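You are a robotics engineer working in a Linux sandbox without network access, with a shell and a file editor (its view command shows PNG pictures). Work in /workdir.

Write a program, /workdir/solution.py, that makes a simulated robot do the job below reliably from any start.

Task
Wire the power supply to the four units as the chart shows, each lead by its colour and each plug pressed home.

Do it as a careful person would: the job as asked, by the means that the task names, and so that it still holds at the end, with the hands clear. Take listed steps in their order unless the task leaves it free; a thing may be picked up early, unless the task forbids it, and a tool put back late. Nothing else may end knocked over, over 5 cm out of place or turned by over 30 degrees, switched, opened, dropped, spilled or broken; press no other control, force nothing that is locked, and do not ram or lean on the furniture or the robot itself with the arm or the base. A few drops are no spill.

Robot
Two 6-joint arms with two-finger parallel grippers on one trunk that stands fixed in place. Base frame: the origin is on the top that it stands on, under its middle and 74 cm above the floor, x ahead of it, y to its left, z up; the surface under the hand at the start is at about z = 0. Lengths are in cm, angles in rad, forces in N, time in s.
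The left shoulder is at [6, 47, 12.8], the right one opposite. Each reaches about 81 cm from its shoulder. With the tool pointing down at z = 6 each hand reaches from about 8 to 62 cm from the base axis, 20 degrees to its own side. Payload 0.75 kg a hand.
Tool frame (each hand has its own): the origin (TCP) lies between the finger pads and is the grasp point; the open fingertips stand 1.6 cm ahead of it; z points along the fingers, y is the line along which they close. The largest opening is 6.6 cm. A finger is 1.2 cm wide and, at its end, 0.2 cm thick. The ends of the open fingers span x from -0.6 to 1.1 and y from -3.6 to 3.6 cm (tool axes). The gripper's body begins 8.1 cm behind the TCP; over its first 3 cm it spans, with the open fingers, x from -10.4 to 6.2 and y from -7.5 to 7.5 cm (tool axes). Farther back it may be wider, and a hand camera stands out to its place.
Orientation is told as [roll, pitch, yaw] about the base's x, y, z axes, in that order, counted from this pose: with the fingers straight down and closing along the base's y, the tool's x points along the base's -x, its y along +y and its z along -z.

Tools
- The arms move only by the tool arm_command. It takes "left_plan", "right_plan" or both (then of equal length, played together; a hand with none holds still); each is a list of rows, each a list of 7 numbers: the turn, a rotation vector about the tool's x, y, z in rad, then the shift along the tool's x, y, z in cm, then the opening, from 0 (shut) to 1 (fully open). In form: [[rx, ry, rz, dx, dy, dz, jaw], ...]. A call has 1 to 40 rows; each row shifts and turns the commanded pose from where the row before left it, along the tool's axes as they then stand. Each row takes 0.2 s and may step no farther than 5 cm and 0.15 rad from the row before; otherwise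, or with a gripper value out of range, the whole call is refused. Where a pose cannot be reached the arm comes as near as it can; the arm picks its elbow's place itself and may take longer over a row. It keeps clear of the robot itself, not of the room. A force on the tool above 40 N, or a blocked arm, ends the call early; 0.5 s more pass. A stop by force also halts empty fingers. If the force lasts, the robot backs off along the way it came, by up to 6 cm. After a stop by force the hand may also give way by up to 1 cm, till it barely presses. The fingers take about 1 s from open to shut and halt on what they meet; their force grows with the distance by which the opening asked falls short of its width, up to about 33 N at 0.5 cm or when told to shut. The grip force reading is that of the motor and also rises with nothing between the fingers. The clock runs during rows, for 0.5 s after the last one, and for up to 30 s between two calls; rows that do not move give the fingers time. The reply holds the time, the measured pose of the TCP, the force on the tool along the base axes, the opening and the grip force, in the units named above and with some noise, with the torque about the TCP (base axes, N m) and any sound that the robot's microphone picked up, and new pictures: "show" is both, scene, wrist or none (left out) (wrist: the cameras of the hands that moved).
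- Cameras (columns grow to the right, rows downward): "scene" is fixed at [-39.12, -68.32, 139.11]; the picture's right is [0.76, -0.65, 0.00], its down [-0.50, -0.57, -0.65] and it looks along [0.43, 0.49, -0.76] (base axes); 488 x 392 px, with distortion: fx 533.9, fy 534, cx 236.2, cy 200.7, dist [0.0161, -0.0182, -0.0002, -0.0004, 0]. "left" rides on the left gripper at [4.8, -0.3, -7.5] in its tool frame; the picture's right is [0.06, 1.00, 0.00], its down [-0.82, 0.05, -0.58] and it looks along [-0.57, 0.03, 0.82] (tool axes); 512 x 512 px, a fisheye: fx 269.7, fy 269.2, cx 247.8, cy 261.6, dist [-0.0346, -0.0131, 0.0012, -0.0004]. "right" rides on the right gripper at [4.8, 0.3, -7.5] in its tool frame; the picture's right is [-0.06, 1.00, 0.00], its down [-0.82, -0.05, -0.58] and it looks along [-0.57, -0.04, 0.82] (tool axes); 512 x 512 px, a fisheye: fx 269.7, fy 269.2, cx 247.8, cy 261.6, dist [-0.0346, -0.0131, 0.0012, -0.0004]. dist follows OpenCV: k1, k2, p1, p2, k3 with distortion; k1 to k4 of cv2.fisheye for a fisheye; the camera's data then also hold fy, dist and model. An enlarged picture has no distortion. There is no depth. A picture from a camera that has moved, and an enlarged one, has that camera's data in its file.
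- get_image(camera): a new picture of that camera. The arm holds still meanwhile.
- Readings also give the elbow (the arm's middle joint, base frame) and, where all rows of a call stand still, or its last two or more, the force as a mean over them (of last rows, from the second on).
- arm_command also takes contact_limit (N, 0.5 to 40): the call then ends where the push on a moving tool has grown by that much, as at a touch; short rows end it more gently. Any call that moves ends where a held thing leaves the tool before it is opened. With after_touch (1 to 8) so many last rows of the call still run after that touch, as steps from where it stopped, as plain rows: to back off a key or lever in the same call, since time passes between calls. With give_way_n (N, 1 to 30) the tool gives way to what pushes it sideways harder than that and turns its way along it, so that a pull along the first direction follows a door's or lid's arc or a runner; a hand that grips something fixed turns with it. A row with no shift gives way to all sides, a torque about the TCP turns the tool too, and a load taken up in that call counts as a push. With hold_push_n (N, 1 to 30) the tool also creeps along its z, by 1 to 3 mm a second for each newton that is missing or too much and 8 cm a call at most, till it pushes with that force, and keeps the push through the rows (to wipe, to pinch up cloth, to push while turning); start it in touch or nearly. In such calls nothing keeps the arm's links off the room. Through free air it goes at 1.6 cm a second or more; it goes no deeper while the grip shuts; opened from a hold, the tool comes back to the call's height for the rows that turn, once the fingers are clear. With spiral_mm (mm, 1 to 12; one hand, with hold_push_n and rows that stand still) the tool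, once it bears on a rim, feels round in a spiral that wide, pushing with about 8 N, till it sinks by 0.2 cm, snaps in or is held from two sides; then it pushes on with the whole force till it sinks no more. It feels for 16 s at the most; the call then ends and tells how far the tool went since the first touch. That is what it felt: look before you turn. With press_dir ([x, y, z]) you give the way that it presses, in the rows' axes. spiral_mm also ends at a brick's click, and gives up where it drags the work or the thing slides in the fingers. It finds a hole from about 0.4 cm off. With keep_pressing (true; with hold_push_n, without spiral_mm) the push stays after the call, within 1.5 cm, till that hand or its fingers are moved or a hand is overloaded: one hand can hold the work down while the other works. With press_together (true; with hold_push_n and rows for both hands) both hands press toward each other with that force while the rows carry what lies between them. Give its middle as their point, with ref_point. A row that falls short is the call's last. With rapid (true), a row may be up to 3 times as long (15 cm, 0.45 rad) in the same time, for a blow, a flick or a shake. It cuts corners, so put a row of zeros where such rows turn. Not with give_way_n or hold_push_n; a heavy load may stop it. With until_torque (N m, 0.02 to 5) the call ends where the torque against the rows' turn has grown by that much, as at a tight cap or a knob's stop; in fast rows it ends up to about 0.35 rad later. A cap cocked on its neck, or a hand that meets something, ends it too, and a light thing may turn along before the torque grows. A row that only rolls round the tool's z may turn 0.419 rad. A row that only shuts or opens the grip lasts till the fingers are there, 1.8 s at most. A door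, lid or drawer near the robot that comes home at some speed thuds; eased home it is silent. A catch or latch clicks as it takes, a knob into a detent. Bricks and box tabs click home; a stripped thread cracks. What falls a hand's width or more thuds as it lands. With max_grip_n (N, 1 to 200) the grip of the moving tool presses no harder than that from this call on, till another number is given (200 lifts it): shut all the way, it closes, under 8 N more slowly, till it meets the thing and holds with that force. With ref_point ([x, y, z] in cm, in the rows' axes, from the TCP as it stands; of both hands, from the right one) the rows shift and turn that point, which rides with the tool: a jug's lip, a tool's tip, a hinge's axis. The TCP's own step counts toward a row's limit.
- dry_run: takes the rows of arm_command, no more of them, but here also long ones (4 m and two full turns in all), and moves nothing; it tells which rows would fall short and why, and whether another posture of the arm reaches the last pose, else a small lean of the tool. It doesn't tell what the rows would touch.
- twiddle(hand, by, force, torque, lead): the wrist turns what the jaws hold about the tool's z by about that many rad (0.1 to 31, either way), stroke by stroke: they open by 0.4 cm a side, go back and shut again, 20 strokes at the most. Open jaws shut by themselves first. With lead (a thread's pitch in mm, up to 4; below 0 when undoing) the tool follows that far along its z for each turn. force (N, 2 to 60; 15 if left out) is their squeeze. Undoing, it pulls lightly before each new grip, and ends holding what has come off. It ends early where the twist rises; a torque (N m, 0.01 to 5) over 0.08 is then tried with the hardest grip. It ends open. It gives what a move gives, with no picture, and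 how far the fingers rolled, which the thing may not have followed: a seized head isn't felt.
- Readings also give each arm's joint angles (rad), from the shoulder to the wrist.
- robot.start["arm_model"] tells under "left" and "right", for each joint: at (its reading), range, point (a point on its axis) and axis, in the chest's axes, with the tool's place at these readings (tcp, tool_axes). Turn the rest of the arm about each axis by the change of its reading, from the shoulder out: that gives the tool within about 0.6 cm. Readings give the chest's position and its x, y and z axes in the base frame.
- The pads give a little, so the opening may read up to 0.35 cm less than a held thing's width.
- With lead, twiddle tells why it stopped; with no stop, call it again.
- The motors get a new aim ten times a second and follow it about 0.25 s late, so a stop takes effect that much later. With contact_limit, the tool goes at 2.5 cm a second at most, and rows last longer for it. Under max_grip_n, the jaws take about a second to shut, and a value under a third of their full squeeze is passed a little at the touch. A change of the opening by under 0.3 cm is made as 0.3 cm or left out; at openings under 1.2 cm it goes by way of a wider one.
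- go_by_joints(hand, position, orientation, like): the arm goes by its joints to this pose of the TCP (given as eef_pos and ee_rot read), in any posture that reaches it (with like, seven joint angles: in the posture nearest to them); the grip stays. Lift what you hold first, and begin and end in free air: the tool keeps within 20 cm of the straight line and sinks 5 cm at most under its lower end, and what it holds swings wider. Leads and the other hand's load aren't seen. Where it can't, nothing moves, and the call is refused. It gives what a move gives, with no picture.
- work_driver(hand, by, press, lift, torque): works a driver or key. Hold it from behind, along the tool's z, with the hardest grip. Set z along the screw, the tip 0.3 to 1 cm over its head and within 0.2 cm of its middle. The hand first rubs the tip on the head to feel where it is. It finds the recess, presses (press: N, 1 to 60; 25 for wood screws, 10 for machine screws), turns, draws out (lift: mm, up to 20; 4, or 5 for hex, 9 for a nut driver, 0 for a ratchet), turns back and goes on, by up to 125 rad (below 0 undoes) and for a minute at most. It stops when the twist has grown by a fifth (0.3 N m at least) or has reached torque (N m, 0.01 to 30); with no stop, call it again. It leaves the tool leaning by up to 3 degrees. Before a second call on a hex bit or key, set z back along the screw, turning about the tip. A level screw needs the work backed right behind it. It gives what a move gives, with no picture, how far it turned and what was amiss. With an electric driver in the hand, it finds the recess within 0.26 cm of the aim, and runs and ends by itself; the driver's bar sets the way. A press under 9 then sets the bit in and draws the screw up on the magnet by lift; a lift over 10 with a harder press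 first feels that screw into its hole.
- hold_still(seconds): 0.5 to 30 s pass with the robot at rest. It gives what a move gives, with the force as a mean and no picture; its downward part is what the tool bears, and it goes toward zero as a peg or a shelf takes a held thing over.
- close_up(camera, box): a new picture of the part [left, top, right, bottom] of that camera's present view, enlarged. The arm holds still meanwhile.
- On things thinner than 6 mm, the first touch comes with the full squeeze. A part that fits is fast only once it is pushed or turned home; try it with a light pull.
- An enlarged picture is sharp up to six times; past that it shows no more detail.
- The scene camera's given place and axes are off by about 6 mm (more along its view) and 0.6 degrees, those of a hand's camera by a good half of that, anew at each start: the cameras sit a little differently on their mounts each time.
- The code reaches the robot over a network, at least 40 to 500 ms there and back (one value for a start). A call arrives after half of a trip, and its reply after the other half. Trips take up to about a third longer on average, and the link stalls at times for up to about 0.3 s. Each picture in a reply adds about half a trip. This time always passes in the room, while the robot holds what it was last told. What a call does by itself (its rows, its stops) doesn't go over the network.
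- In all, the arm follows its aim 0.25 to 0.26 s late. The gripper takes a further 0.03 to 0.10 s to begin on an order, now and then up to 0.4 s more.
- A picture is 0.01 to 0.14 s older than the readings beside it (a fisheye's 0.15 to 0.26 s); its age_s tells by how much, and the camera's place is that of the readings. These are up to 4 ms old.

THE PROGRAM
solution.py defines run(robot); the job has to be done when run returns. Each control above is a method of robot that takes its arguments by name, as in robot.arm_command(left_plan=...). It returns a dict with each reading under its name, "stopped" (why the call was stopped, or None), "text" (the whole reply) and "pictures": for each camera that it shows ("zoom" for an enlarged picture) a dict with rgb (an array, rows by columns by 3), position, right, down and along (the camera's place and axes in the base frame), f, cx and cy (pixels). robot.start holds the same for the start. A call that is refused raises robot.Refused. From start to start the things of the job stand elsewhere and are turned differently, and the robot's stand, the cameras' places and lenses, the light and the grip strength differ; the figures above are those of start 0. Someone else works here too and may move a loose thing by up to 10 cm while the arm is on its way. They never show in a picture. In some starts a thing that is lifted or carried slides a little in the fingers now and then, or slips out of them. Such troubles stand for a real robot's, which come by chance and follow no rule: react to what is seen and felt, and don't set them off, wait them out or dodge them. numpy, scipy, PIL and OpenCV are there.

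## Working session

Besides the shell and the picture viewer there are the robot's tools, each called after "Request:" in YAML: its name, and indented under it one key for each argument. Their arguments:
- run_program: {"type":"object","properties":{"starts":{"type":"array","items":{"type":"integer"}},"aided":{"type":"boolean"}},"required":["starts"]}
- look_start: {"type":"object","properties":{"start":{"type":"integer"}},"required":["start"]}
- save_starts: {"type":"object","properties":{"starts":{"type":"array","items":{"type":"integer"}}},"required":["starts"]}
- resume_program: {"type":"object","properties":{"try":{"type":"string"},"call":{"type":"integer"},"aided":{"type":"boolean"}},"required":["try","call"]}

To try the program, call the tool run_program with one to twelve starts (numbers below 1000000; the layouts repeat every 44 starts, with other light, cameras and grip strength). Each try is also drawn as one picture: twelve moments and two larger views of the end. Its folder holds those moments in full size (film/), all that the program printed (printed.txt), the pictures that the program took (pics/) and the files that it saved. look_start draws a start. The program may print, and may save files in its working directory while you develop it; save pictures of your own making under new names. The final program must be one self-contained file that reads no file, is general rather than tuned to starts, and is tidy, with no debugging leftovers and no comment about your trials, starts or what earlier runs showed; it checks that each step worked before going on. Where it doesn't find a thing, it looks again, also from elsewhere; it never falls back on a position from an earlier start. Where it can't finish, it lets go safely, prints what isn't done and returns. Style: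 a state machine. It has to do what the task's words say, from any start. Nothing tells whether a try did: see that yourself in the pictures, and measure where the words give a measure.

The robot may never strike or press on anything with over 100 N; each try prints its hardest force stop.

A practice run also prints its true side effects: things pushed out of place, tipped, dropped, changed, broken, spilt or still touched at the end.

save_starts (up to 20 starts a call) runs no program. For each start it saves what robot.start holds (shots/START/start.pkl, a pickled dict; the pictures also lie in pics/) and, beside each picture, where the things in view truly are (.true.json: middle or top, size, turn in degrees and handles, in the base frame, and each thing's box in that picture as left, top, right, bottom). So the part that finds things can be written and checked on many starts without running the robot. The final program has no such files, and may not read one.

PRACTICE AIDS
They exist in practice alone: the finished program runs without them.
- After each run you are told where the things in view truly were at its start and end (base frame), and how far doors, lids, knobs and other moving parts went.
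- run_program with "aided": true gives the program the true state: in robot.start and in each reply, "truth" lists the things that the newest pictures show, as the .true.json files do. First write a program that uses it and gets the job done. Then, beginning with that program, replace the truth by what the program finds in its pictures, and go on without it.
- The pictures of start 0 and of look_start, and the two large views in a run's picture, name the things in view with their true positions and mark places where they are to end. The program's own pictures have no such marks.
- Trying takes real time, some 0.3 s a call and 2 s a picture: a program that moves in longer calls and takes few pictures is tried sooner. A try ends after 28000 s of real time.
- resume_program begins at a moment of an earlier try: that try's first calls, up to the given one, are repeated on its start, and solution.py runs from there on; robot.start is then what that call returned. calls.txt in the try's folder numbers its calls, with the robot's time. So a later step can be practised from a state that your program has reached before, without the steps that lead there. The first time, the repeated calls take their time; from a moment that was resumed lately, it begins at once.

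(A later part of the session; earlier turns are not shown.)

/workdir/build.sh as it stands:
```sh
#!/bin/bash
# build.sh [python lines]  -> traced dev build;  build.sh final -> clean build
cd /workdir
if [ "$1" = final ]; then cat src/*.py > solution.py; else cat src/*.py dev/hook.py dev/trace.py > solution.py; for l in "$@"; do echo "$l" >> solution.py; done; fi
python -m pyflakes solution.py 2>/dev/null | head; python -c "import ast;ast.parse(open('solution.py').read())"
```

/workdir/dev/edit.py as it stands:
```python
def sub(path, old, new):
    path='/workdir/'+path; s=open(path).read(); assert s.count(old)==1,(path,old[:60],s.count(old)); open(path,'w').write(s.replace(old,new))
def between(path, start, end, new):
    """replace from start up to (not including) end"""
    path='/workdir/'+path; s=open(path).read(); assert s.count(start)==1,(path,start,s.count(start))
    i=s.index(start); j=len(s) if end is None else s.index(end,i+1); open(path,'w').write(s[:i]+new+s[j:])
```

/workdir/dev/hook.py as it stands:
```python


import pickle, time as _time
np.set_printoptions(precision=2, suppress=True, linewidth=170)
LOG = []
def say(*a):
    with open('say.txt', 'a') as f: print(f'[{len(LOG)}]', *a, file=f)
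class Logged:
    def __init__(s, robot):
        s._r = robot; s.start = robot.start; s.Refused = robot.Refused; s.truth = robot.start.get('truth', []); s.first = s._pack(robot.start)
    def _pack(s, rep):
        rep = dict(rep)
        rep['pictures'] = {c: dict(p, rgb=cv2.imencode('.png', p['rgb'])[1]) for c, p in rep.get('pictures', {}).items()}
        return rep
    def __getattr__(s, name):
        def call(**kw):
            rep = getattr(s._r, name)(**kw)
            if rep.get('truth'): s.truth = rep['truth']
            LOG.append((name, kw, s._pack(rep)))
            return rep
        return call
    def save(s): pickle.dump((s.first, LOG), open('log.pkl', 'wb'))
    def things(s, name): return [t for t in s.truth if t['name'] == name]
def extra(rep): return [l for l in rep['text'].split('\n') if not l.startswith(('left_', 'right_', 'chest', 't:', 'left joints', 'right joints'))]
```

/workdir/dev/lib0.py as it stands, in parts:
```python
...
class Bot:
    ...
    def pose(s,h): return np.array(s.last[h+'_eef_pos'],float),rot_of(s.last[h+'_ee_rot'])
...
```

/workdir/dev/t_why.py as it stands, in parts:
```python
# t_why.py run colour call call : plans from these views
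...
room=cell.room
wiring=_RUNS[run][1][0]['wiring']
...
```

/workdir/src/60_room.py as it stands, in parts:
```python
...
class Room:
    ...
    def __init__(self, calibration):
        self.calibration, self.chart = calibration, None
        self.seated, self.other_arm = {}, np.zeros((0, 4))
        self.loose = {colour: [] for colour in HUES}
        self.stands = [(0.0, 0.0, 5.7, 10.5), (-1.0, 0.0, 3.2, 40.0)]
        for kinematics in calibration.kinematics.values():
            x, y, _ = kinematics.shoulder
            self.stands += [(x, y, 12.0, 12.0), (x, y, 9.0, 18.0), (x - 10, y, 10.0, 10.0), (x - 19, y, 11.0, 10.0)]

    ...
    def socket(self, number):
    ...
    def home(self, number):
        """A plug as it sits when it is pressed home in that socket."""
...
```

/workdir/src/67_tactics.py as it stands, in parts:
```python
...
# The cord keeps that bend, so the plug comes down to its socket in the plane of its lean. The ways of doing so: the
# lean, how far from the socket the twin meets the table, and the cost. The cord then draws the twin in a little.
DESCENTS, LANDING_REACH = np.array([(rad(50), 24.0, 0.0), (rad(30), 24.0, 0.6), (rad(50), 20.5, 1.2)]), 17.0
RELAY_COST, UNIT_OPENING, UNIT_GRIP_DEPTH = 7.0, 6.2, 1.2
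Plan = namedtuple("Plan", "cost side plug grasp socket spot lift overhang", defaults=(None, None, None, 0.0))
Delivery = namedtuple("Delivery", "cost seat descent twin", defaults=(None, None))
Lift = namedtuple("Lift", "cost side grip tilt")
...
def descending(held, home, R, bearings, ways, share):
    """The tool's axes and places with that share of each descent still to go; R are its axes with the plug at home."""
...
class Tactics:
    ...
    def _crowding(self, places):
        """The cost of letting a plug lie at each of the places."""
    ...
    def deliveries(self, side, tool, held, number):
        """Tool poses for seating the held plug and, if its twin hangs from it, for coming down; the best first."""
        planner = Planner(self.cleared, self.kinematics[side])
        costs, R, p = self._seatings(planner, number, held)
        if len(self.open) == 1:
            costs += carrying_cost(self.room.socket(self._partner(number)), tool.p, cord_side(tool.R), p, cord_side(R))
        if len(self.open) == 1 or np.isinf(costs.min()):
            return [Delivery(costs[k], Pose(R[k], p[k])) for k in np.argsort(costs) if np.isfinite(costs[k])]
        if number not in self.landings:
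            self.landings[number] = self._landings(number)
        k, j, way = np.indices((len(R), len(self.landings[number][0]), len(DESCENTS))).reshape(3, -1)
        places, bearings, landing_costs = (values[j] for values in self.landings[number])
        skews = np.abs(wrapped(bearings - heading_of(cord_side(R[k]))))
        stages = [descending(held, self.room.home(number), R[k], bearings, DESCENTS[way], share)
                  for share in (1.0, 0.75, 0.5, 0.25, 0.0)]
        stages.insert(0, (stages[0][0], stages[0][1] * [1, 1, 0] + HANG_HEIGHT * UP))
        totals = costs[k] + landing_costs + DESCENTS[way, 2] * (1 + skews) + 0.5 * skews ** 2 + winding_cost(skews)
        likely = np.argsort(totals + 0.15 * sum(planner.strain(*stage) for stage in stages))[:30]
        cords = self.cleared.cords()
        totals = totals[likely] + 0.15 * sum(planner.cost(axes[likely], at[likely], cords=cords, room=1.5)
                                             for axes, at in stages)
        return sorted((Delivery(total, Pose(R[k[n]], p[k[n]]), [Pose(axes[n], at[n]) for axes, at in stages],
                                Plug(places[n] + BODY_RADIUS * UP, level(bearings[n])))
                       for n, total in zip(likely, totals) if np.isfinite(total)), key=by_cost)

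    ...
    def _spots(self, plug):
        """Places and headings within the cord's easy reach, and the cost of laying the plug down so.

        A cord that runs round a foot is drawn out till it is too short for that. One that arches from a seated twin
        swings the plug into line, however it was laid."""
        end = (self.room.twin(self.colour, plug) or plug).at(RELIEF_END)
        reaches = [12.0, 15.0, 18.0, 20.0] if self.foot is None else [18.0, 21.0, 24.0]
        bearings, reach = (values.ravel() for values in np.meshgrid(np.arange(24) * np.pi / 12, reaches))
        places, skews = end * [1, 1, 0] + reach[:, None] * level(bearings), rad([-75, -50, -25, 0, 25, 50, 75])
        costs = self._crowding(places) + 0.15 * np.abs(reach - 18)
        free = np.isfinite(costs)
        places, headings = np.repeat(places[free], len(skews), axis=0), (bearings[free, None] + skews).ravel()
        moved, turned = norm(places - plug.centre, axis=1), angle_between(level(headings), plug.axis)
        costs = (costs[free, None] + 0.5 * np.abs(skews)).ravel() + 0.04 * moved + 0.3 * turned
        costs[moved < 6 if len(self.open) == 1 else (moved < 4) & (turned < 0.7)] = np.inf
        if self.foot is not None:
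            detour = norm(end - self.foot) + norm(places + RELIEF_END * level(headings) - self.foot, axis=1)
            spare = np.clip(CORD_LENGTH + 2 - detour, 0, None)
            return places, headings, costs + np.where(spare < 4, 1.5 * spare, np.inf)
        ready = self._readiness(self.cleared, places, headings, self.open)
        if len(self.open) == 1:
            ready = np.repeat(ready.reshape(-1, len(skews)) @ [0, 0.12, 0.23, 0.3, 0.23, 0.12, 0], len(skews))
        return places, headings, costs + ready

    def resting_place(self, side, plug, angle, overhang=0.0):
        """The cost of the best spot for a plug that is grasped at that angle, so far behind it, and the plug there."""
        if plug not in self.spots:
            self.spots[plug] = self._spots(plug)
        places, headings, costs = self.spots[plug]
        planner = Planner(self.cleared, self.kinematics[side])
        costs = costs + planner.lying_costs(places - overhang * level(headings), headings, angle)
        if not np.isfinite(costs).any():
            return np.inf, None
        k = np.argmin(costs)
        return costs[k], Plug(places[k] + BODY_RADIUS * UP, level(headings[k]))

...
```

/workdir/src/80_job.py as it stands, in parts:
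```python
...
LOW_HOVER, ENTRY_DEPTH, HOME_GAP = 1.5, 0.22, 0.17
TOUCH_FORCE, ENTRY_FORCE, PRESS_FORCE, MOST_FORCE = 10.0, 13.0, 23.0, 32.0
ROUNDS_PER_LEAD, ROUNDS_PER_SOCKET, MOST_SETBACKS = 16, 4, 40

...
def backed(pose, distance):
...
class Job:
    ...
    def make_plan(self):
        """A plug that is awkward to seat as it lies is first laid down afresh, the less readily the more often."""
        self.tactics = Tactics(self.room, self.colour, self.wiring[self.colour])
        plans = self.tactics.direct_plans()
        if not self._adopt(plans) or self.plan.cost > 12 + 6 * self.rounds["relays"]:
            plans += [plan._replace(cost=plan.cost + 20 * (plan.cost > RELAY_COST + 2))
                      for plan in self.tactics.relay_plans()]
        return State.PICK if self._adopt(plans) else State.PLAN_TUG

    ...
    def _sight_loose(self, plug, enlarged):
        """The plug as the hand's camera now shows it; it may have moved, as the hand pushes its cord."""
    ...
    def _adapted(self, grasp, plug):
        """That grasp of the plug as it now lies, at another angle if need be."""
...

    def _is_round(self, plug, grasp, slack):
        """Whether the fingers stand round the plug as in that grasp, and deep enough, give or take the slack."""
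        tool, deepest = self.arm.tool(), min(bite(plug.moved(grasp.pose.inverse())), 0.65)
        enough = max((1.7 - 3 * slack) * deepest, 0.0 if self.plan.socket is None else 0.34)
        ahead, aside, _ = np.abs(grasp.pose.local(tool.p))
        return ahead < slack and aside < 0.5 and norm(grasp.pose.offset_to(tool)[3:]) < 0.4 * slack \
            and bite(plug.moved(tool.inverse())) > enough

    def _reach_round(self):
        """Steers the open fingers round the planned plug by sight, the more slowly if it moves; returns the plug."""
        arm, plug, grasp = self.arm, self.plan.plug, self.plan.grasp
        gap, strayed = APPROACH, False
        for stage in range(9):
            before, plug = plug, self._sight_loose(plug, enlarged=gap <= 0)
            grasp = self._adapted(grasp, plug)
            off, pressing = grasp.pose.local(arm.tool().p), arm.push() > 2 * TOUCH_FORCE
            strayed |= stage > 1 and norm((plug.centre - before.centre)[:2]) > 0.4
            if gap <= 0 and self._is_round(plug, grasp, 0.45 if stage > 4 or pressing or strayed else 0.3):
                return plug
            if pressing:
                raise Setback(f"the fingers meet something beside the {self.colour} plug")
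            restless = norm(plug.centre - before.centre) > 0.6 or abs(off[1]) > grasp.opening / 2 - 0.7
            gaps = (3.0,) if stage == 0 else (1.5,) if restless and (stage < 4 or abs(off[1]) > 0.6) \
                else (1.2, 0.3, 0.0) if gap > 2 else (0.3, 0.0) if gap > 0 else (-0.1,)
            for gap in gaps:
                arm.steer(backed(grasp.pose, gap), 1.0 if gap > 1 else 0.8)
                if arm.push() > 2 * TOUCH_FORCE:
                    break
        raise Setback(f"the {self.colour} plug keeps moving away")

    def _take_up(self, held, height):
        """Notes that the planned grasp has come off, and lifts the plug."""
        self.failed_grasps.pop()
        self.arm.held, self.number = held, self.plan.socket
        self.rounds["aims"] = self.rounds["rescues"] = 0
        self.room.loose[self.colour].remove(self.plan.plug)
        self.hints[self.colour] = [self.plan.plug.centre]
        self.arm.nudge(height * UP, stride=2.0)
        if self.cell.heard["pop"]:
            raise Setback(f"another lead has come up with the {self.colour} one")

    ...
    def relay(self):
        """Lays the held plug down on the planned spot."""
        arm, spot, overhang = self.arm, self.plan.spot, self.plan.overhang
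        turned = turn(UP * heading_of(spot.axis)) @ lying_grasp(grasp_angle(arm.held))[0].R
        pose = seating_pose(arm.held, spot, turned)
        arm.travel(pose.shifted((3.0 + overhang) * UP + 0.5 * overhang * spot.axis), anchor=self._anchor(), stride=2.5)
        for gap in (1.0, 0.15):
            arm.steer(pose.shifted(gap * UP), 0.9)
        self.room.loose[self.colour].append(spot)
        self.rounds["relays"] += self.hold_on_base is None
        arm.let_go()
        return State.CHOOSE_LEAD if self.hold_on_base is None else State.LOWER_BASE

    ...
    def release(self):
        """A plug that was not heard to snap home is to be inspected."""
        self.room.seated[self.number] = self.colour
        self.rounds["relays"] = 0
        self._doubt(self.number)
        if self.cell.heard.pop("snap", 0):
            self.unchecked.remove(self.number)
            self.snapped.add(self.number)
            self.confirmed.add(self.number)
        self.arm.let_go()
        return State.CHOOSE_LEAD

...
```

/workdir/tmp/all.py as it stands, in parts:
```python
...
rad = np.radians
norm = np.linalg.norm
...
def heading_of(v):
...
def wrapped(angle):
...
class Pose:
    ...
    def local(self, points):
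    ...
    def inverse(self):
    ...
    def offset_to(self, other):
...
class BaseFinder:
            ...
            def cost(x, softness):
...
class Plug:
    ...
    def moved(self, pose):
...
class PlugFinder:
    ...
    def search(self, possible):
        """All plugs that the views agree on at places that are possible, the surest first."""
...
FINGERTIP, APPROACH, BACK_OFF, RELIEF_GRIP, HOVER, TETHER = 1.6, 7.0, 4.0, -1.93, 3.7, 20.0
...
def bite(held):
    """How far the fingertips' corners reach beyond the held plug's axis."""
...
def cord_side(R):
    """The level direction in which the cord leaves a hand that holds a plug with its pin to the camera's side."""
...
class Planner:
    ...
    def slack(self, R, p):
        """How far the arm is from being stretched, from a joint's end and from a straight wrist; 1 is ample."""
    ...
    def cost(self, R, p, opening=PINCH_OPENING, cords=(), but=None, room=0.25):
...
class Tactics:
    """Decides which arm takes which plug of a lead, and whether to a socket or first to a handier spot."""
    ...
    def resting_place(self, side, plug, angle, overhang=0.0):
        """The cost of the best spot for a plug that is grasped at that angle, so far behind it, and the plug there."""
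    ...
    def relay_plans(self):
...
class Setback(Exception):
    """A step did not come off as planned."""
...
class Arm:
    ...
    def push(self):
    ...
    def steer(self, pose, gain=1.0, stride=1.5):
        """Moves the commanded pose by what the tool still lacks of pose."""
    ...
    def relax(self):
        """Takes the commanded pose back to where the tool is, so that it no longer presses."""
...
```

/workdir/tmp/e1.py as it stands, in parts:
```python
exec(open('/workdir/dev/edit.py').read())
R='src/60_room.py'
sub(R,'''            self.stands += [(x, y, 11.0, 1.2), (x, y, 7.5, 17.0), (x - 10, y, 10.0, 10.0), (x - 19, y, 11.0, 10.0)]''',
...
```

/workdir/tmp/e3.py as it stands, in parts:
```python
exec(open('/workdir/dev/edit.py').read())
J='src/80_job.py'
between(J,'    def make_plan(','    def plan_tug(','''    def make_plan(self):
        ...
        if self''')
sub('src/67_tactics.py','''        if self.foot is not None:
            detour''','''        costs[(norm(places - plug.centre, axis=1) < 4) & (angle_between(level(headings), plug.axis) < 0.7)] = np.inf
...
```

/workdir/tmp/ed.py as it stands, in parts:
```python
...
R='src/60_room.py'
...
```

```bash
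cd /workdir && python - <<'EOF'
exec(open('dev/edit.py').read())
sub('src/60_room.py','''        self.seated, self.other_arm = {}, np.zeros((0, 4))
''','''        self.seated, self.tried_spots, self.other_arm = {}, [], np.zeros((0, 4))
''')
sub('src/67_tactics.py','''# lean, how far from the socket the twin meets the table, and the cost. The cord then draws the twin in a little.
DESCENTS, LANDING_REACH = np.array([(rad(50), 24.0, 0.0), (rad(30), 24.0, 0.6), (rad(50), 20.5, 1.2)]), 17.0
''','''# lean, how far from the socket the twin meets the table, and the cost.
DESCENTS = np.array([(rad(50), 24.0, 0.0), (rad(30), 24.0, 0.6), (rad(50), 20.5, 1.2)])
# The cord then draws the twin in to this distance, and swings it by this share toward the hand's cord side.
LANDING_REACH, LANDING_SWING = 17.0, 0.12
''')
sub('src/67_tactics.py','''        skews = np.abs(wrapped(bearings - heading_of(cord_side(R[k]))))
        stages = [descending(held, self.room.home(number), R[k], bearings, DESCENTS[way], share)
                  for share in (1.0, 0.75, 0.5, 0.25, 0.0)]
''','''        skews = wrapped(bearings - heading_of(cord_side(R[k])))
        stages = [descending(held, self.room.home(number), R[k], bearings + LANDING_SWING * skews, DESCENTS[way], share)
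                  for share in (1.0, 0.75, 0.5, 0.25, 0.0)]
        skews = (1 + LANDING_SWING) * np.abs(skews)
''')
sub('src/67_tactics.py','''        swings the plug into line, however it was laid."""''','''        swings the plug into line, however it was laid, and may draw it back from a spot every time."""''')
sub('src/67_tactics.py','''        costs = self._crowding(places) + 0.15 * np.abs(reach - 18)
''','''        costs = self._crowding(places) + 0.15 * np.abs(reach - 18) \\
            + sum(4 * (norm(places - tried, axis=1) < 7) for tried in self.room.tried_spots)
''')
sub('src/67_tactics.py','''        if not np.isfinite(costs).any():
            return np.inf, None
''','''        for number in set(self.sockets) - set(self.open):
            costs[norm((places - self.room.socket(number))[:, :2], axis=1) > TETHER + 1.5 - 0.33 * overhang] = np.inf
        if not np.isfinite(costs).any():
            return np.inf, None
''')
sub('src/80_job.py','''self.plan.cost > 12 + 6 * self.rounds["relays"]:''','''self.plan.cost > 12 + 6 * len(self.room.tried_spots):''')
sub('src/80_job.py','''        self.rounds["relays"] += self.hold_on_base is None
''','''        self.room.tried_spots += [spot.centre] if self.hold_on_base is None else []
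''')
sub('src/80_job.py','''        self.rounds["relays"] = 0
''','''        self.room.tried_spots = []
''')
sub('src/80_job.py','ROUNDS_PER_LEAD, ROUNDS_PER_SOCKET, MOST_SETBACKS = 16, 4, 40','ROUNDS_PER_LEAD, ROUNDS_PER_SOCKET, MOST_SETBACKS = 24, 4, 50')
between('src/80_job.py','    def _is_round(','    def _take_up(','''    def _is_round(self, plug, grasp, slack):
        """Whether the fingers stand round the plug as in that grasp, and deep enough, give or take the slack.

        A lead that has taken many rounds has to do with a shallower grasp."""
        tool, deepest = self.arm.tool(), min(bite(plug.moved(grasp.pose.inverse())), 0.65)
        least = 0.0 if self.plan.socket is None else np.interp(self.rounds[self.colour], [4, 7], [0.34, 0.1])
        ahead, aside, _ = np.abs(grasp.pose.local(tool.p))
        return ahead < slack and aside < 0.2 + slack and norm(grasp.pose.offset_to(tool)[3:]) < 0.4 * slack \\
            and bite(plug.moved(tool.inverse())) > max((2 - 4 * slack) * deepest, least)

    def _reach_round(self):
        """Steers the open fingers round the planned plug by sight, the more slowly if it moves; returns the plug."""
        arm, plug, grasp = self.arm, self.plan.plug, self.plan.grasp
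        gap, strayed, bumps = APPROACH, False, 0
        for stage in range(9):
            before, plug = plug, self._sight_loose(plug, enlarged=gap <= 0)
            grasp = self._adapted(grasp, plug)
            off, pressing = grasp.pose.local(arm.tool().p), arm.push() > BUMP_FORCE
            strayed |= stage > 1 and norm((plug.centre - before.centre)[:2]) > 0.4
            if gap <= 0 and self._is_round(plug, grasp, 0.45 if stage > 4 or pressing or strayed else 0.3):
                return plug
            bumps += pressing
            if bumps > 1:
                raise Setback(f"the fingers meet something beside the {self.colour} plug")
            if pressing:
                arm.relax()
            restless = norm(plug.centre - before.centre) > 0.6 or abs(off[1]) > grasp.opening / 2 - 0.7
            gaps = (3.0,) if stage == 0 else (1.5,) if pressing or restless and (stage < 4 or abs(off[1]) > 0.6) \\
                else (1.2, 0.3, 0.0) if gap > 2 else (0.3, 0.0) if gap > 0 else (-0.1,)
            for gap in gaps:
                arm.steer(backed(grasp.pose, gap), 1.0 if gap > 1 else 0.8)
                if arm.push() > BUMP_FORCE:
                    gap = 0.0
                    break
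        raise Setback(f"the {self.colour} plug keeps moving away")

''')
sub('src/80_job.py','TOUCH_FORCE, ENTRY_FORCE, PRESS_FORCE, MOST_FORCE = 10.0, 13.0, 23.0, 32.0','TOUCH_FORCE, ENTRY_FORCE, BUMP_FORCE, PRESS_FORCE, MOST_FORCE = 10.0, 13.0, 16.0, 23.0, 32.0')
EOF
cat dev/edit.py; grep -n "_take_up(self" -B3 src/80_job.py; grep -h " loose " runs/02[57]_*/say.txt runs/037_*/say.txt | python -c "
import sys,re,numpy as np
r=np.array([[float(m[1].split()[2]),float(m[2])] for m in (re.search(r'inhand \[([^\]]*)\] F (\S+)',l) for l in sys.stdin) if m])
f=r[r[:,0]>2.6,1]; print(len(f),np.percentile(f,[1,50,90,99,100]))"; grep -n "relays" src/*.py dev/trace.py
```

```text
def sub(path, old, new):
    path='/workdir/'+path; s=open(path).read(); assert s.count(old)==1,(path,old[:60],s.count(old)); open(path,'w').write(s.replace(old,new))
def between(path, start, end, new):
    """replace from start up to (not including) end"""
    path='/workdir/'+path; s=open(path).read(); assert s.count(start)==1,(path,start,s.count(start))
    i=s.index(start); j=len(s) if end is None else s.index(end,i+1); open(path,'w').write(s[:i]+new+s[j:])
358-                    break
359-        raise Setback(f"the {self.colour} plug keeps moving away")
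360-
361:    def _take_up(self, held, height):
683 [-4.754  2.2    5.08   5.818  9.4  ]
```

```bash
cd /workdir && ./build.sh "STOP['calls']=1000" && python - <<'EOF'
import sys
sys.argv=['x','037_start26','green','375','377']
exec(open('dev/t_why.py').read())
room.tried_spots=[np.array([37.8,-17.2,.64])]
T=Tactics(room,colour,wiring[colour]); print([(round(p.cost,1),p.spot.centre) for p in T.relay_plans()], T.resting_place('right',room.loose[colour][0],rad(70),13.3)[1].centre)
sys.argv=['x','037_start26','green','255','257']
exec(open('dev/t_why.py').read())
EOF
```

```text
{'D': array([37.78,  2.84,  4.6 ]), 'BRUSH': array([28.27, 15.96,  4.6 ])} [(array([40.01, -5.37,  1.  ]), -133)]
relay 10.9 right 105 g 1.6 (array([ 37.78, -17.16,   0.64]), -90)
relay 11.2 right 90 g 1.9 (array([ 37.78, -17.16,   0.64]), -90)
relay 13.5 right -105 g 3.6 (array([ 37.78, -17.16,   0.64]), -165)
relay 15.3 right -90 g 6.1 (array([ 37.78, -17.16,   0.64]), -90)
[(np.float64(12.8), array([ 28.78, -12.75,   0.64])), (np.float64(12.4), array([ 28.78, -12.75,   0.64])), (np.float64(17.1), array([ 28.78, -12.75,   0.64])), (np.float64(14.6), array([ 28.78, -12.75,   0.64]))] [27.18 -7.76  0.64]
{'D': array([37.6 ,  2.64,  4.6 ]), 'BRUSH': array([28.13, 15.79,  4.6 ])} [(array([  4.1 , -20.59,   0.48]), -174), (array([  6.72, -10.46,   0.23]), 149)]
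direct 14.0 right 44 g 1.2 D
direct 14.8 right 52 g 1.1 BRUSH
direct 14.9 right 52 g 1.1 D
direct 15.4 right 58 g 1.1 BRUSH
relay 7.0 right 52 g 1.1 (array([ 24.25, -20.64,   0.64]), -30)
relay 7.1 right -70 g 1.1 (array([ 24.25, -20.64,   0.64]), -30)
relay 7.1 right -90 g 1.2 (array([ 24.25, -20.64,   0.64]), -30)
relay 7.1 right 70 g 1.2 (array([ 24.25, -20.64,   0.64]), -30)
```

Request:
run_program:
  starts: [44,47,48,49,50,51,53,55,59,60,63,70]
  aided: true

```text
start 44: the program ran to its end; ended at 666 s after 440 calls; force stops 0; side effects: none; picture: runs/038_start44/film.png
truly, at the start (base frame, cm): red lead middle [23.8, -3.0, 0.3]; red plug middle [15.3, 0.2, 0.7], turned 83.0 degrees; red plug middle [14.7, -4.0, 0.7], turned 83.0 degrees; blue lead middle [23.9, 32.6, 0.4]; blue plug middle [15.9, 37.9, 0.7], turned 68.0 degrees; blue plug middle [15.3, 33.7, 0.7], turned 67.0 degrees; yellow lead middle [25.4, 27.7, 0.4]; yellow plug middle [16.4, 27.5, 0.6], turned 105.0 degrees; yellow plug middle [17.3, 23.5, 0.6], turned 103.0 degrees; green lead middle [44.6, -19.2, 0.3]; green plug middle [35.4, -18.9, 0.7], turned 102.0 degrees; green plug middle [36.3, -23.0, 0.7], turned 102.0 degrees; head cover middle [29.8, -52.0, 6.7], turned -90.0 degrees; new temperature probe middle [31.6, -31.8, 2.8], turned -90.0 degrees; steamer head leaflet middle [61.6, -52.1, 13.3], turned -90.0 degrees; probe holder middle [31.6, -31.8, 1.2], turned -90.0 degrees
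truly, at the end (base frame, cm): red lead middle [34.2, 16.6, 12.5]; red plug middle [37.9, 23.6, 6.0], turned -172.0 degrees; red plug middle [28.6, 10.4, 6.0], turned -70.0 degrees; blue lead middle [35.1, 18.9, 12.0]; blue plug middle [37.9, 17.1, 6.0], turned -78.0 degrees; blue plug middle [28.5, 23.6, 6.0], turned 89.0 degrees; yellow lead middle [36.3, 6.5, 9.5]; yellow plug middle [37.9, 10.5, 6.0], turned -155.0 degrees; yellow plug middle [28.6, 3.8, 6.0], turned -73.0 degrees; green lead middle [36.5, 12.6, 11.2]; green plug middle [38.0, 3.8, 6.0], turned -151.0 degrees; green plug middle [28.6, 17.0, 6.0], turned -12.0 degrees; head cover middle [29.8, -52.0, 6.7], turned -90.0 degrees; new temperature probe middle [31.6, -31.8, 2.8], turned -90.0 degrees; probe holder middle [31.6, -31.8, 1.2], turned -90.0 degrees; steamer head leaflet middle [61.6, -52.1, 13.3], turned -90.0 degrees

start 47: the program ran to its end; ended at 760 s after 441 calls; force stops 0; side effects: none; picture: runs/038_start47/film.png
truly, at the start (base frame, cm): red lead middle [28.4, 6.7, 0.3]; red plug middle [19.4, 7.8, 0.7], turned 96.0 degrees; red plug middle [19.8, 3.6, 0.7], turned 96.0 degrees; blue lead middle [32.3, 46.7, 0.3]; blue plug middle [24.0, 43.0, 0.7], turned 127.0 degrees; blue plug middle [26.5, 39.7, 0.7], turned 127.0 degrees; yellow lead middle [24.5, 26.6, 0.3]; yellow plug middle [15.7, 24.1, 0.7], turned 119.0 degrees; yellow plug middle [17.8, 20.5, 0.7], turned 119.0 degrees; green lead middle [32.6, -8.4, 0.3]; green plug middle [23.6, -6.9, 0.7], turned 94.0 degrees; green plug middle [23.8, -11.1, 0.7], turned 94.0 degrees; machine base middle [37.1, 12.5, 2.3], turned -90.0 degrees; new temperature probe middle [35.3, -33.0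, 2.8], turned -90.0 degrees; probe holder middle [35.3, -33.0, 1.2], turned -90.0 degrees; wiring chart middle [60.5, 19.7, 13.3], turned -87.0 degrees
truly, at the end (base frame, cm): red lead middle [35.0, 16.6, 12.8]; red plug middle [32.9, 9.3, 6.0], turned -64.0 degrees; red plug middle [42.3, 22.4, 6.0], turned -17.0 degrees; blue lead middle [40.1, 21.3, 7.8]; blue plug middle [33.0, 22.4, 6.0], turned -66.0 degrees; blue plug middle [42.3, 15.8, 6.0], turned 142.0 degrees; yellow lead middle [35.9, 5.5, 12.7]; yellow plug middle [32.9, 2.7, 6.0], turned -43.0 degrees; yellow plug middle [42.2, 9.2, 6.0], turned 32.0 degrees; green lead middle [39.8, 11.0, 9.5]; green plug middle [32.9, 15.8, 6.0], turned -61.0 degrees; green plug middle [42.2, 2.6, 6.0], turned 176.0 degrees; head cover middle [33.1, -53.2, 6.7], turned -90.0 degrees; new temperature probe middle [35.3, -33.0, 2.8], turned -90.0 degrees; probe holder middle [35.3, -33.0, 1.2], turned -90.0 degrees; steamer head leaflet middle [65.0, -53.7, 13.3], turned -90.0 degrees
CARRY: the green plug cannot be seated as it is held

start 48: the program ran to its end; ended at 947 s after 573 calls; force stops 0; side effects: none; picture: runs/038_start48/film.png
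truly, at the start (base frame, cm): red lead middle [42.4, -10.6, 0.3]; red plug middle [35.5, -7.6, 0.7], turned 74.0 degrees; red plug middle [34.3, -11.6, 0.7], turned 74.0 degrees; blue lead middle [43.1, 35.3, 0.3]; blue plug middle [36.7, 41.7, 0.7], turned 59.0 degrees; blue plug middle [34.5, 38.2, 0.7], turned 59.0 degrees; yellow lead middle [25.6, 28.7, 0.3]; yellow plug middle [17.0, 25.6, 0.7], turned 123.0 degrees; yellow plug middle [19.3, 22.1, 0.7], turned 123.0 degrees; green lead middle [35.0, -15.2, 0.3]; green plug middle [25.8, -13.2, 0.7], turned 106.0 degrees; green plug middle [27.0, -17.2, 0.7], turned 106.0 degrees; machine base middle [32.9, 11.1, 2.3], turned -92.0 degrees; wiring chart middle [56.0, 6.9, 13.3], turned -92.0 degrees; new temperature probe middle [29.6, -34.3, 2.8], turned -92.0 degrees; probe holder middle [29.6, -34.3, 1.2], turned -92.0 degrees
truly, at the end (base frame, cm): red lead middle [33.1, 13.7, 10.7]; red plug middle [38.3, 20.8, 6.2], turned -11.0 degrees; red plug middle [28.6, 8.0, 6.0], turned 108.0 degrees; blue lead middle [35.7, 19.5, 7.8]; blue plug middle [29.1, 21.2, 6.0], turned 90.0 degrees; blue plug middle [38.2, 14.2, 6.0], turned 13.0 degrees; yellow lead middle [35.6, 2.3, 10.8]; yellow plug middle [28.4, 1.4, 6.0], turned -27.0 degrees; yellow plug middle [37.9, 7.6, 6.0], turned 49.0 degrees; green lead middle [35.7, 10.2, 10.6]; green plug middle [37.7, 1.0, 6.0], turned -155.0 degrees; green plug middle [28.8, 14.5, 6.0], turned -91.0 degrees; head cover middle [26.8, -54.4, 6.7], turned -92.0 degrees; new temperature probe middle [29.6, -34.3, 2.8], turned -92.0 degrees; probe holder middle [29.6, -34.3, 1.2], turned -92.0 degrees; steamer head leaflet middle [58.6, -56.0, 13.3], turned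 -92.0 degrees
PICK: the blue plug is not where it was
Not done: socket A has no plug that is seen to be home.

start 49: the program ran to its end; ended at 717 s after 461 calls; force stops 0; side effects: none; picture: runs/038_start49/film.png
truly, at the start (base frame, cm): red lead middle [25.1, -0.5, 0.3]; red plug middle [16.0, 0.1, 0.7], turned 99.0 degrees; red plug middle [16.7, -4.1, 0.7], turned 99.0 degrees; blue lead middle [32.4, 45.5, 0.3]; blue plug middle [23.3, 46.5, 0.7], turned 98.0 degrees; blue plug middle [23.9, 42.3, 0.7], turned 98.0 degrees; yellow lead middle [37.6, 33.2, 0.3]; yellow plug middle [28.8, 35.5, 0.7], turned 89.0 degrees; yellow plug middle [28.7, 31.3, 0.7], turned 89.0 degrees; green lead middle [38.9, -16.1, 0.3]; green plug middle [29.8, -15.2, 0.7], turned 98.0 degrees; green plug middle [30.3, -19.4, 0.7], turned 98.0 degrees; machine base middle [33.9, 13.6, 2.3], turned -89.0 degrees; wiring chart middle [57.4, 7.6, 13.3], turned -89.0 degrees; new temperature probe middle [33.0, -31.9, 2.8], turned -89.0 degrees; probe holder middle [33.0, -31.9, 1.2], turned -89.0 degrees
truly, at the end (base frame, cm): red lead middle [31.0, 18.8, 8.6]; red plug middle [29.8, 10.2, 6.0], turned -158.0 degrees; red plug middle [39.0, 23.5, 6.0], turned -43.0 degrees; blue lead middle [36.2, 22.8, 9.1]; blue plug middle [29.6, 23.3, 6.0], turned 99.0 degrees; blue plug middle [39.1, 16.9, 6.0], turned 4.0 degrees; yellow lead middle [32.0, 10.2, 9.7]; yellow plug middle [29.9, 3.6, 6.0], turned -72.0 degrees; yellow plug middle [39.2, 10.3, 6.0], turned 2.0 degrees; green lead middle [35.7, 11.6, 9.0]; green plug middle [39.3, 3.7, 6.0], turned -156.0 degrees; green plug middle [29.6, 16.8, 6.0], turned -121.0 degrees; head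 cover middle [31.2, -52.1, 6.7], turned -89.0 degrees; new temperature probe middle [33.0, -31.9, 2.8], turned -89.0 degrees; probe holder middle [33.0, -31.9, 1.2], turned -89.0 degrees; steamer head leaflet middle [63.1, -52.0, 13.3], turned -89.0 degrees
INSERT: the red plug has turned too far in the fingers

start 50: the program ran to its end; ended at 692 s after 459 calls; force stops 0; side effects: none; picture: runs/038_start50/film.png
truly, at the start (base frame, cm): red lead middle [44.5, 1.3, 0.3]; red plug middle [35.9, 0.7, 0.7], turned 115.0 degrees; red plug middle [37.6, -3.1, 0.7], turned 115.0 degrees; blue lead middle [42.0, 45.3, 0.5]; blue plug middle [32.8, 44.7, 0.7], turned 105.0 degrees; blue plug middle [34.1, 40.7, 0.6], turned 109.0 degrees; yellow lead middle [33.7, 44.4, 0.3]; yellow plug middle [24.6, 43.4, 0.7], turned 110.0 degrees; yellow plug middle [26.1, 39.4, 0.7], turned 110.0 degrees; green lead middle [26.6, -8.2, 0.3]; green plug middle [20.0, -1.8, 0.7], turned 59.0 degrees; green plug middle [17.9, -5.4, 0.7], turned 59.0 degrees; head cover middle [33.8, -45.7, 6.7], turned -86.0 degrees; new temperature probe middle [34.6, -25.4, 2.8], turned -86.0 degrees; steamer head leaflet middle [65.7, -44.0, 13.3], turned -86.0 degrees; probe holder middle [34.6, -25.4, 1.2], turned -86.0 degrees
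truly, at the end (base frame, cm): red lead middle [36.0, 22.6, 11.3]; red plug middle [29.2, 16.6, 6.0], turned 62.0 degrees; red plug middle [37.7, 30.3, 6.0], turned 53.0 degrees; blue lead middle [35.4, 30.5, 8.7]; blue plug middle [28.4, 29.7, 6.0], turned -79.0 degrees; blue plug middle [38.2, 23.7, 6.0], turned -150.0 degrees; yellow lead middle [35.9, 11.2, 8.5]; yellow plug middle [38.6, 17.1, 6.0], turned -29.0 degrees; yellow plug middle [29.6, 9.9, 6.0], turned -83.0 degrees; green lead middle [35.9, 18.0, 12.2]; green plug middle [28.8, 23.1, 6.0], turned -59.0 degrees; green plug middle [39.0, 10.6, 6.0], turned 147.0 degrees; head cover middle [33.8, -45.7, 6.7], turned -86.0 degrees; new temperature probe middle [34.6, -25.4, 2.8], turned -86.0 degrees; probe holder middle [34.6, -25.4, 1.2], turned -86.0 degrees; machine base middle [33.2, 20.1, 2.3], turned -86.0 degrees

start 51: the program ran to its end; ended at 1018 s after 665 calls; force stops 0; side effects: none; picture: runs/038_start51/film.png
truly, at the start (base frame, cm): red lead middle [43.7, 1.3, 0.3]; red plug middle [35.5, 3.0, 0.7], turned 97.0 degrees; red plug middle [36.0, -1.1, 0.7], turned 97.0 degrees; blue lead middle [41.4, 50.6, 0.3]; blue plug middle [32.8, 53.7, 0.7], turned 83.0 degrees; blue plug middle [32.3, 49.6, 0.7], turned 83.0 degrees; yellow lead middle [21.6, 36.2, 0.3]; yellow plug middle [13.0, 33.7, 0.7], turned 114.0 degrees; yellow plug middle [14.7, 29.9, 0.7], turned 114.0 degrees; green lead middle [35.3, -12.0, 0.3]; green plug middle [26.6, -9.1, 0.7], turned 85.0 degrees; green plug middle [26.2, -13.2, 0.7], turned 85.0 degrees; head cover middle [27.6, -45.7, 6.7], turned -89.0 degrees; steamer head leaflet middle [59.5, -45.2, 13.3], turned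 -89.0 degrees; new temperature probe middle [29.1, -25.4, 2.8], turned -89.0 degrees; probe holder middle [29.1, -25.4, 1.2], turned -89.0 degrees
truly, at the end (base frame, cm): red lead middle [32.6, 21.6, 10.8]; red plug middle [25.4, 16.7, 6.0], turned 29.0 degrees; red plug middle [34.4, 30.1, 6.0], turned 82.0 degrees; blue lead middle [30.6, 29.7, 7.5]; blue plug middle [24.9, 29.8, 6.0], turned 100.0 degrees; blue plug middle [34.5, 23.5, 6.0], turned -4.0 degrees; yellow lead middle [30.6, 11.6, 11.2]; yellow plug middle [34.7, 16.9, 6.0], turned -178.0 degrees; yellow plug middle [25.5, 10.1, 6.0], turned -70.0 degrees; green lead middle [33.0, 18.0, 9.8]; green plug middle [25.2, 23.2, 6.0], turned 123.0 degrees; green plug middle [34.9, 10.3, 6.0], turned 173.0 degrees; head cover middle [27.6, -45.7, 6.7], turned -89.0 degrees; new temperature probe middle [29.1, -25.4, 2.8], turned -89.0 degrees; probe holder middle [29.1, -25.4, 1.2], turned -89.0 degrees; steamer head leaflet middle [59.5, -45.2, 13.3], turned -89.0 degrees
CARRY: the left arm was stopped
CARRY: the left arm was stopped
PICK: the blue plug keeps moving away
INSERT: the green plug has turned too far in the fingers

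start 53: the program ran to its end; ended at 682 s after 439 calls; force stops 0; side effects: none; picture: runs/038_start53/film.png
truly, at the start (base frame, cm): red lead middle [44.3, -6.6, 0.3]; red plug middle [37.9, -3.4, 0.7], turned 81.0 degrees; red plug middle [37.2, -7.5, 0.7], turned 81.0 degrees; blue lead middle [37.0, 47.6, 0.3]; blue plug middle [28.0, 49.1, 0.7], turned 94.0 degrees; blue plug middle [28.3, 44.9, 0.7], turned 94.0 degrees; yellow lead middle [40.4, 37.9, 0.3]; yellow plug middle [31.5, 39.9, 0.7], turned 90.0 degrees; yellow plug middle [31.5, 35.7, 0.7], turned 90.0 degrees; green lead middle [23.7, -8.0, 0.3]; green plug middle [14.8, -10.2, 0.7], turned 117.0 degrees; green plug middle [16.7, -13.9, 0.7], turned 117.0 degrees; head cover middle [28.7, -51.2, 6.7], turned -94.0 degrees; steamer head leaflet middle [60.5, -53.5, 13.3], turned -94.0 degrees; new temperature probe middle [32.0, -31.1, 2.8], turned -94.0 degrees; probe holder middle [32.0, -31.1, 1.2], turned -94.0 degrees
truly, at the end (base frame, cm): red lead middle [35.7, 16.6, 11.2]; red plug middle [42.3, 23.7, 6.0], turned -83.0 degrees; red plug middle [32.1, 11.2, 6.0], turned 101.0 degrees; blue lead middle [37.9, 20.6, 7.0]; blue plug middle [32.9, 24.3, 6.0], turned 92.0 degrees; blue plug middle [41.9, 17.1, 6.0], turned 100.0 degrees; yellow lead middle [39.4, 6.0, 10.2]; yellow plug middle [41.4, 10.5, 6.0], turned 114.0 degrees; yellow plug middle [31.7, 4.6, 6.0], turned -61.0 degrees; green lead middle [37.7, 11.3, 12.9]; green plug middle [32.5, 17.7, 6.0], turned -75.0 degrees; green plug middle [41.0, 4.0, 6.0], turned -149.0 degrees; head cover middle [28.7, -51.2, 6.7], turned -94.0 degrees; new temperature probe middle [32.0, -31.1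, 2.8], turned -94.0 degrees; probe holder middle [32.0, -31.1, 1.2], turned -94.0 degrees; steamer head leaflet middle [60.5, -53.5, 13.3], turned -94.0 degrees
PICK: the blue plug is not where it was
CARRY: the right arm was stopped

start 55: the program ran to its end; ended at 1157 s after 641 calls; force stops 0; side effects: none; picture: runs/038_start55/film.png
truly, at the start (base frame, cm): red lead middle [29.3, -11.0, 0.3]; red plug middle [20.7, -8.0, 0.7], turned 84.0 degrees; red plug middle [20.2, -12.2, 0.7], turned 84.0 degrees; blue lead middle [19.0, 32.3, 0.3]; blue plug middle [9.9, 31.6, 0.7], turned 108.0 degrees; blue plug middle [11.1, 27.6, 0.7], turned 108.0 degrees; yellow lead middle [44.5, 26.6, 0.3]; yellow plug middle [36.2, 29.4, 0.7], turned 77.0 degrees; yellow plug middle [35.2, 25.3, 0.7], turned 77.0 degrees; green lead middle [35.7, -24.5, 0.3]; green plug middle [27.4, -20.6, 0.7], turned 78.0 degrees; green plug middle [26.5, -24.7, 0.7], turned 78.0 degrees; machine base middle [29.4, 8.3, 2.3], turned -92.0 degrees; wiring chart middle [55.3, 3.1, 13.3], turned -92.0 degrees; new temperature probe middle [26.7, -37.1, 2.8], turned -92.0 degrees; probe holder middle [26.7, -37.1, 1.2], turned -92.0 degrees
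truly, at the end (base frame, cm): red lead middle [35.4, 21.2, 3.7]; red plug middle [34.9, 18.1, 6.0], turned 38.0 degrees; red plug middle [24.4, 23.6, 0.7], turned -102.0 degrees; blue lead middle [29.1, 13.2, 12.6]; blue plug middle [34.7, 11.5, 6.0], turned -64.0 degrees; blue plug middle [25.4, 18.4, 6.0], turned 97.0 degrees; yellow lead middle [31.8, 1.6, 7.4]; yellow plug middle [24.9, -1.4, 6.0], turned -5.0 degrees; yellow plug middle [34.5, 4.9, 6.0], turned -97.0 degrees; green lead middle [29.4, 4.2, 13.1]; green plug middle [34.3, -1.6, 6.0], turned 62.0 degrees; green plug middle [25.3, 11.7, 6.0], turned 144.0 degrees; head cover middle [24.1, -57.2, 6.7], turned -92.0 degrees; new temperature probe middle [26.7, -37.1, 2.8], turned -92.0 degrees; probe holder middle [26.7, -37.1, 1.2], turned -92.0 degrees; steamer head leaflet middle [55.9, -58.4, 13.3], turned -92.0 degrees
CARRY: the red plug cannot be seated as it is held
PICK: the red plug keeps moving away
PLAN_TUG: the red lead is out of the hands' reach
PLAN_TUG: the red lead is out of the hands' reach
PLAN_TUG: the red lead is out of the hands' reach
PLAN_TUG: the red lead is out of the hands' reach
PLAN_TUG: the red lead is out of the hands' reach
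PLAN_TUG: the red lead is out of the hands' reach
PLAN_TUG: the red lead is out of the hands' reach
PLAN_TUG: the red lead is out of the hands' reach
PLAN_TUG: the red lead is out of the hands' reach
PLAN_TUG: the red lead is out of the hands' reach
PLAN_TUG: the red lead is out of the hands' reach
PLAN_TUG: the red lead is out of the hands' reach
PINCH_CORD: the fingers did not close on the red cord alone
PLAN_TUG: the red lead is out of the hands' reach
PLAN_TUG: the red lead is out of the hands' reach
PLAN_TUG: the red lead is out of the hands' reach
PLAN_TUG: the red lead is out of the hands' reach
Not done: socket LAMP has no plug that is seen to be home.

start 59: the program ran to its end; ended at 928 s after 581 calls; force stops 0; side effects: none; picture: runs/038_start59/film.png
truly, at the start (base frame, cm): red lead middle [37.4, -15.4, 0.3]; red plug middle [31.6, -8.4, 0.7], turned 53.0 degrees; red plug middle [29.0, -11.8, 0.7], turned 53.0 degrees; blue lead middle [46.5, 44.8, 0.3]; blue plug middle [37.4, 43.8, 0.7], turned 110.0 degrees; blue plug middle [38.8, 39.9, 0.7], turned 110.0 degrees; yellow lead middle [41.3, 29.2, 0.3]; yellow plug middle [32.9, 32.7, 0.7], turned 81.0 degrees; yellow plug middle [32.2, 28.6, 0.7], turned 81.0 degrees; green lead middle [27.4, -15.7, 0.3]; green plug middle [18.6, -12.8, 0.7], turned 90.0 degrees; green plug middle [18.6, -16.9, 0.7], turned 90.0 degrees; machine base middle [34.9, 10.4, 2.3], turned -95.0 degrees; wiring chart middle [59.6, 0.1, 13.3], turned -95.0 degrees; new temperature probe middle [29.7, -34.8, 2.8], turned -95.0 degrees; probe holder middle [29.7, -34.8, 1.2], turned -95.0 degrees
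truly, at the end (base frame, cm): red lead middle [37.2, 11.2, 12.5]; red plug middle [40.9, 19.9, 6.0], turned 45.0 degrees; red plug middle [30.5, 7.5, 6.0], turned 107.0 degrees; blue lead middle [37.2, 19.3, 8.0]; blue plug middle [31.5, 20.7, 6.0], turned 99.0 degrees; blue plug middle [40.3, 13.3, 6.0], turned 19.0 degrees; yellow lead middle [31.8, 6.2, 7.9]; yellow plug middle [29.8, 0.9, 6.0], turned -51.0 degrees; yellow plug middle [39.8, 6.7, 6.0], turned -18.0 degrees; green lead middle [36.6, 8.6, 12.6]; green plug middle [39.2, 0.2, 6.0], turned 73.0 degrees; green plug middle [31.0, 14.1, 6.0], turned -175.0 degrees; head cover middle [26.1, -54.8, 6.7], turned -95.0 degrees; new temperature probe middle [29.7, -34.8, 2.8], turned -95.0 degrees; probe holder middle [29.7, -34.8, 1.2], turned -95.0 degrees; steamer head leaflet middle [57.8, -57.7, 13.3], turned -95.0 degrees
PICK: the yellow plug is not where it was
PICK: the yellow plug keeps moving away
PICK: the green plug lies too close to something
PICK: the green plug is not where it was

start 60: the program ran to its end; ended at 706 s after 455 calls; force stops 0; side effects: none; picture: runs/038_start60/film.png
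truly, at the start (base frame, cm): red lead middle [44.5, -14.4, 0.3]; red plug middle [36.7, -9.5, 0.7], turned 71.0 degrees; red plug middle [35.4, -13.5, 0.7], turned 71.0 degrees; blue lead middle [40.1, 38.1, 0.3]; blue plug middle [32.2, 42.7, 0.7], turned 74.0 degrees; blue plug middle [31.0, 38.7, 0.7], turned 74.0 degrees; yellow lead middle [46.0, 33.3, 0.6]; yellow plug middle [38.6, 28.5, 0.6], turned -63.0 degrees; yellow plug middle [40.2, 27.2, 0.7], turned -38.0 degrees; green lead middle [46.6, -23.3, 0.3]; green plug middle [42.9, -14.7, 0.7], turned 60.0 degrees; green plug middle [40.8, -18.3, 0.7], turned 60.0 degrees; machine base middle [38.5, 11.0, 2.3], turned -96.0 degrees; wiring chart middle [61.0, -5.4, 13.3], turned -97.0 degrees; new temperature probe middle [32.1, -34.0, 2.8], turned -96.0 degrees; probe holder middle [32.1, -34.0, 1.2], turned -96.0 degrees
truly, at the end (base frame, cm): red lead middle [37.9, 14.2, 12.6]; red plug middle [44.7, 20.3, 6.0], turned -93.0 degrees; red plug middle [33.9, 8.2, 6.0], turned 86.0 degrees; blue lead middle [42.8, 20.6, 9.6]; blue plug middle [44.0, 13.8, 6.0], turned -55.0 degrees; blue plug middle [35.4, 21.3, 6.0], turned 94.0 degrees; yellow lead middle [39.9, 1.8, 9.1]; yellow plug middle [43.3, 7.2, 6.0], turned -13.0 degrees; yellow plug middle [33.3, 1.7, 6.0], turned 111.0 degrees; green lead middle [37.8, 6.3, 10.0]; green plug middle [34.7, 14.7, 6.0], turned -71.0 degrees; green plug middle [42.6, 0.7, 6.0], turned -156.0 degrees; head cover middle [27.9, -53.9, 6.7], turned -96.0 degrees; new temperature probe middle [32.1, -34.0, 2.8], turned -96.0 degrees; probe holder middle [32.1, -34.0, 1.2], turned -96.0 degrees; steamer head leaflet middle [59.6, -57.6, 13.3], turned -96.0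 degrees

start 63: the program ran to its end; ended at 2083 s after 1009 calls; force stops 0; side effects: none; picture: runs/038_start63/film.png
truly, at the start (base frame, cm): red lead middle [26.9, 2.1, 0.3]; red plug middle [19.6, 7.6, 0.7], turned 66.0 degrees; red plug middle [17.9, 3.7, 0.7], turned 66.0 degrees; blue lead middle [27.2, 36.7, 0.3]; blue plug middle [20.2, 42.6, 0.7], turned 63.0 degrees; blue plug middle [18.3, 38.9, 0.7], turned 63.0 degrees; yellow lead middle [24.3, 26.3, 0.3]; yellow plug middle [16.4, 24.8, 0.7], turned 95.0 degrees; yellow plug middle [16.8, 20.7, 0.7], turned 95.0 degrees; green lead middle [40.5, -17.4, 0.3]; green plug middle [32.1, -13.8, 0.7], turned 80.0 degrees; green plug middle [31.4, -17.9, 0.7], turned 80.0 degrees; head cover middle [36.1, -52.3, 6.7], turned -88.0 degrees; new temperature probe middle [37.2, -32.0, 2.8], turned -88.0 degrees; probe holder middle [37.2, -32.0, 1.2], turned -88.0 degrees; steamer head leaflet middle [67.9, -51.2, 13.3], turned -88.0 degrees
truly, at the end (base frame, cm): red lead middle [34.0, 14.5, 9.2]; red plug middle [41.3, 18.6, 6.0], turned -162.0 degrees; red plug middle [29.2, 7.7, 6.0], turned -67.0 degrees; blue lead middle [38.3, 18.6, 9.0]; blue plug middle [32.0, 20.6, 6.0], turned 84.0 degrees; blue plug middle [39.8, 12.1, 6.0], turned -12.0 degrees; yellow lead middle [35.1, 0.0, 8.7]; yellow plug middle [27.9, 1.2, 6.0], turned -66.0 degrees; yellow plug middle [38.4, 5.7, 6.0], turned 64.0 degrees; green lead middle [30.8, -4.6, 5.6]; green plug middle [37.0, -0.9, 6.1], turned 99.0 degrees; green plug middle [35.0, -0.8, 5.2], turned 123.0 degrees; new temperature probe middle [37.2, -32.0, 2.8], turned -88.0 degrees; probe holder middle [37.2,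 -32.0, 1.2], turned -88.0 degrees; machine base middle [34.1, 10.0, 2.3], turned -102.0 degrees; head cover middle [36.1, -52.3, 6.7], turned -88.0 degrees
PLAN_TUG: the green plug is not where it was
FIND_PLUGS: no loose green plug is to be seen
FIND_PLUGS: no loose green plug is to be seen
FIND_PLUGS: no loose green plug is to be seen
FIND_PLUGS: no loose green plug is to be seen
FIND_PLUGS: no loose green plug is to be seen
PLAN_TUG: the green plug is not where it was
FIND_PLUGS: no loose green plug is to be seen

start 70: the program ran to its end; ended at 918 s after 526 calls; force stops 1, the hardest at 40 N; side effects: none; picture: runs/038_start70/film.png
truly, at the start (base frame, cm): red lead middle [27.3, -12.4, 0.3]; red plug middle [19.0, -8.7, 0.7], turned 79.0 degrees; red plug middle [18.2, -12.8, 0.7], turned 79.0 degrees; blue lead middle [38.9, 52.0, 0.3]; blue plug middle [30.4, 48.7, 0.7], turned 125.0 degrees; blue plug middle [32.8, 45.2, 0.7], turned 125.0 degrees; yellow lead middle [22.6, 25.1, 0.3]; yellow plug middle [14.1, 28.5, 0.7], turned 81.0 degrees; yellow plug middle [13.5, 24.4, 0.7], turned 81.0 degrees; green lead middle [24.6, -19.8, 0.3]; green plug middle [16.0, -16.6, 0.7], turned 82.0 degrees; green plug middle [15.5, -20.7, 0.7], turned 82.0 degrees; machine base middle [31.5, 12.3, 2.3], turned -88.0 degrees; wiring chart middle [56.3, 8.2, 13.3], turned -88.0 degrees; new temperature probe middle [31.2, -33.3, 2.8], turned -88.0 degrees; probe holder middle [31.2, -33.3, 1.2], turned -88.0 degrees
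truly, at the end (base frame, cm): red lead middle [31.4, 15.7, 12.1]; red plug middle [36.4, 22.5, 6.0], turned -75.0 degrees; red plug middle [27.3, 9.1, 6.0], turned 100.0 degrees; blue lead middle [33.0, 21.7, 8.2]; blue plug middle [27.0, 22.3, 6.0], turned 97.0 degrees; blue plug middle [36.6, 15.9, 6.0], turned 12.0 degrees; yellow lead middle [32.9, 4.1, 7.8]; yellow plug middle [36.8, 9.3, 6.0], turned -66.0 degrees; yellow plug middle [27.5, 2.5, 6.0], turned -54.0 degrees; green lead middle [33.2, 10.0, 12.1]; green plug middle [27.2, 15.6, 6.0], turned -4.0 degrees; green plug middle [36.9, 2.8, 6.0], turned 108.0 degrees; head cover middle [29.8, -53.5, 6.7], turned -88.0 degrees; new temperature probe middle [31.2, -33.3, 2.8], turned -88.0 degrees; probe holder middle [31.2, -33.3, 1.2], turned -88.0 degrees; steamer head leaflet middle [61.6, -52.9, 13.3], turned -88.0 degrees
PRESS: the right arm was stopped
```

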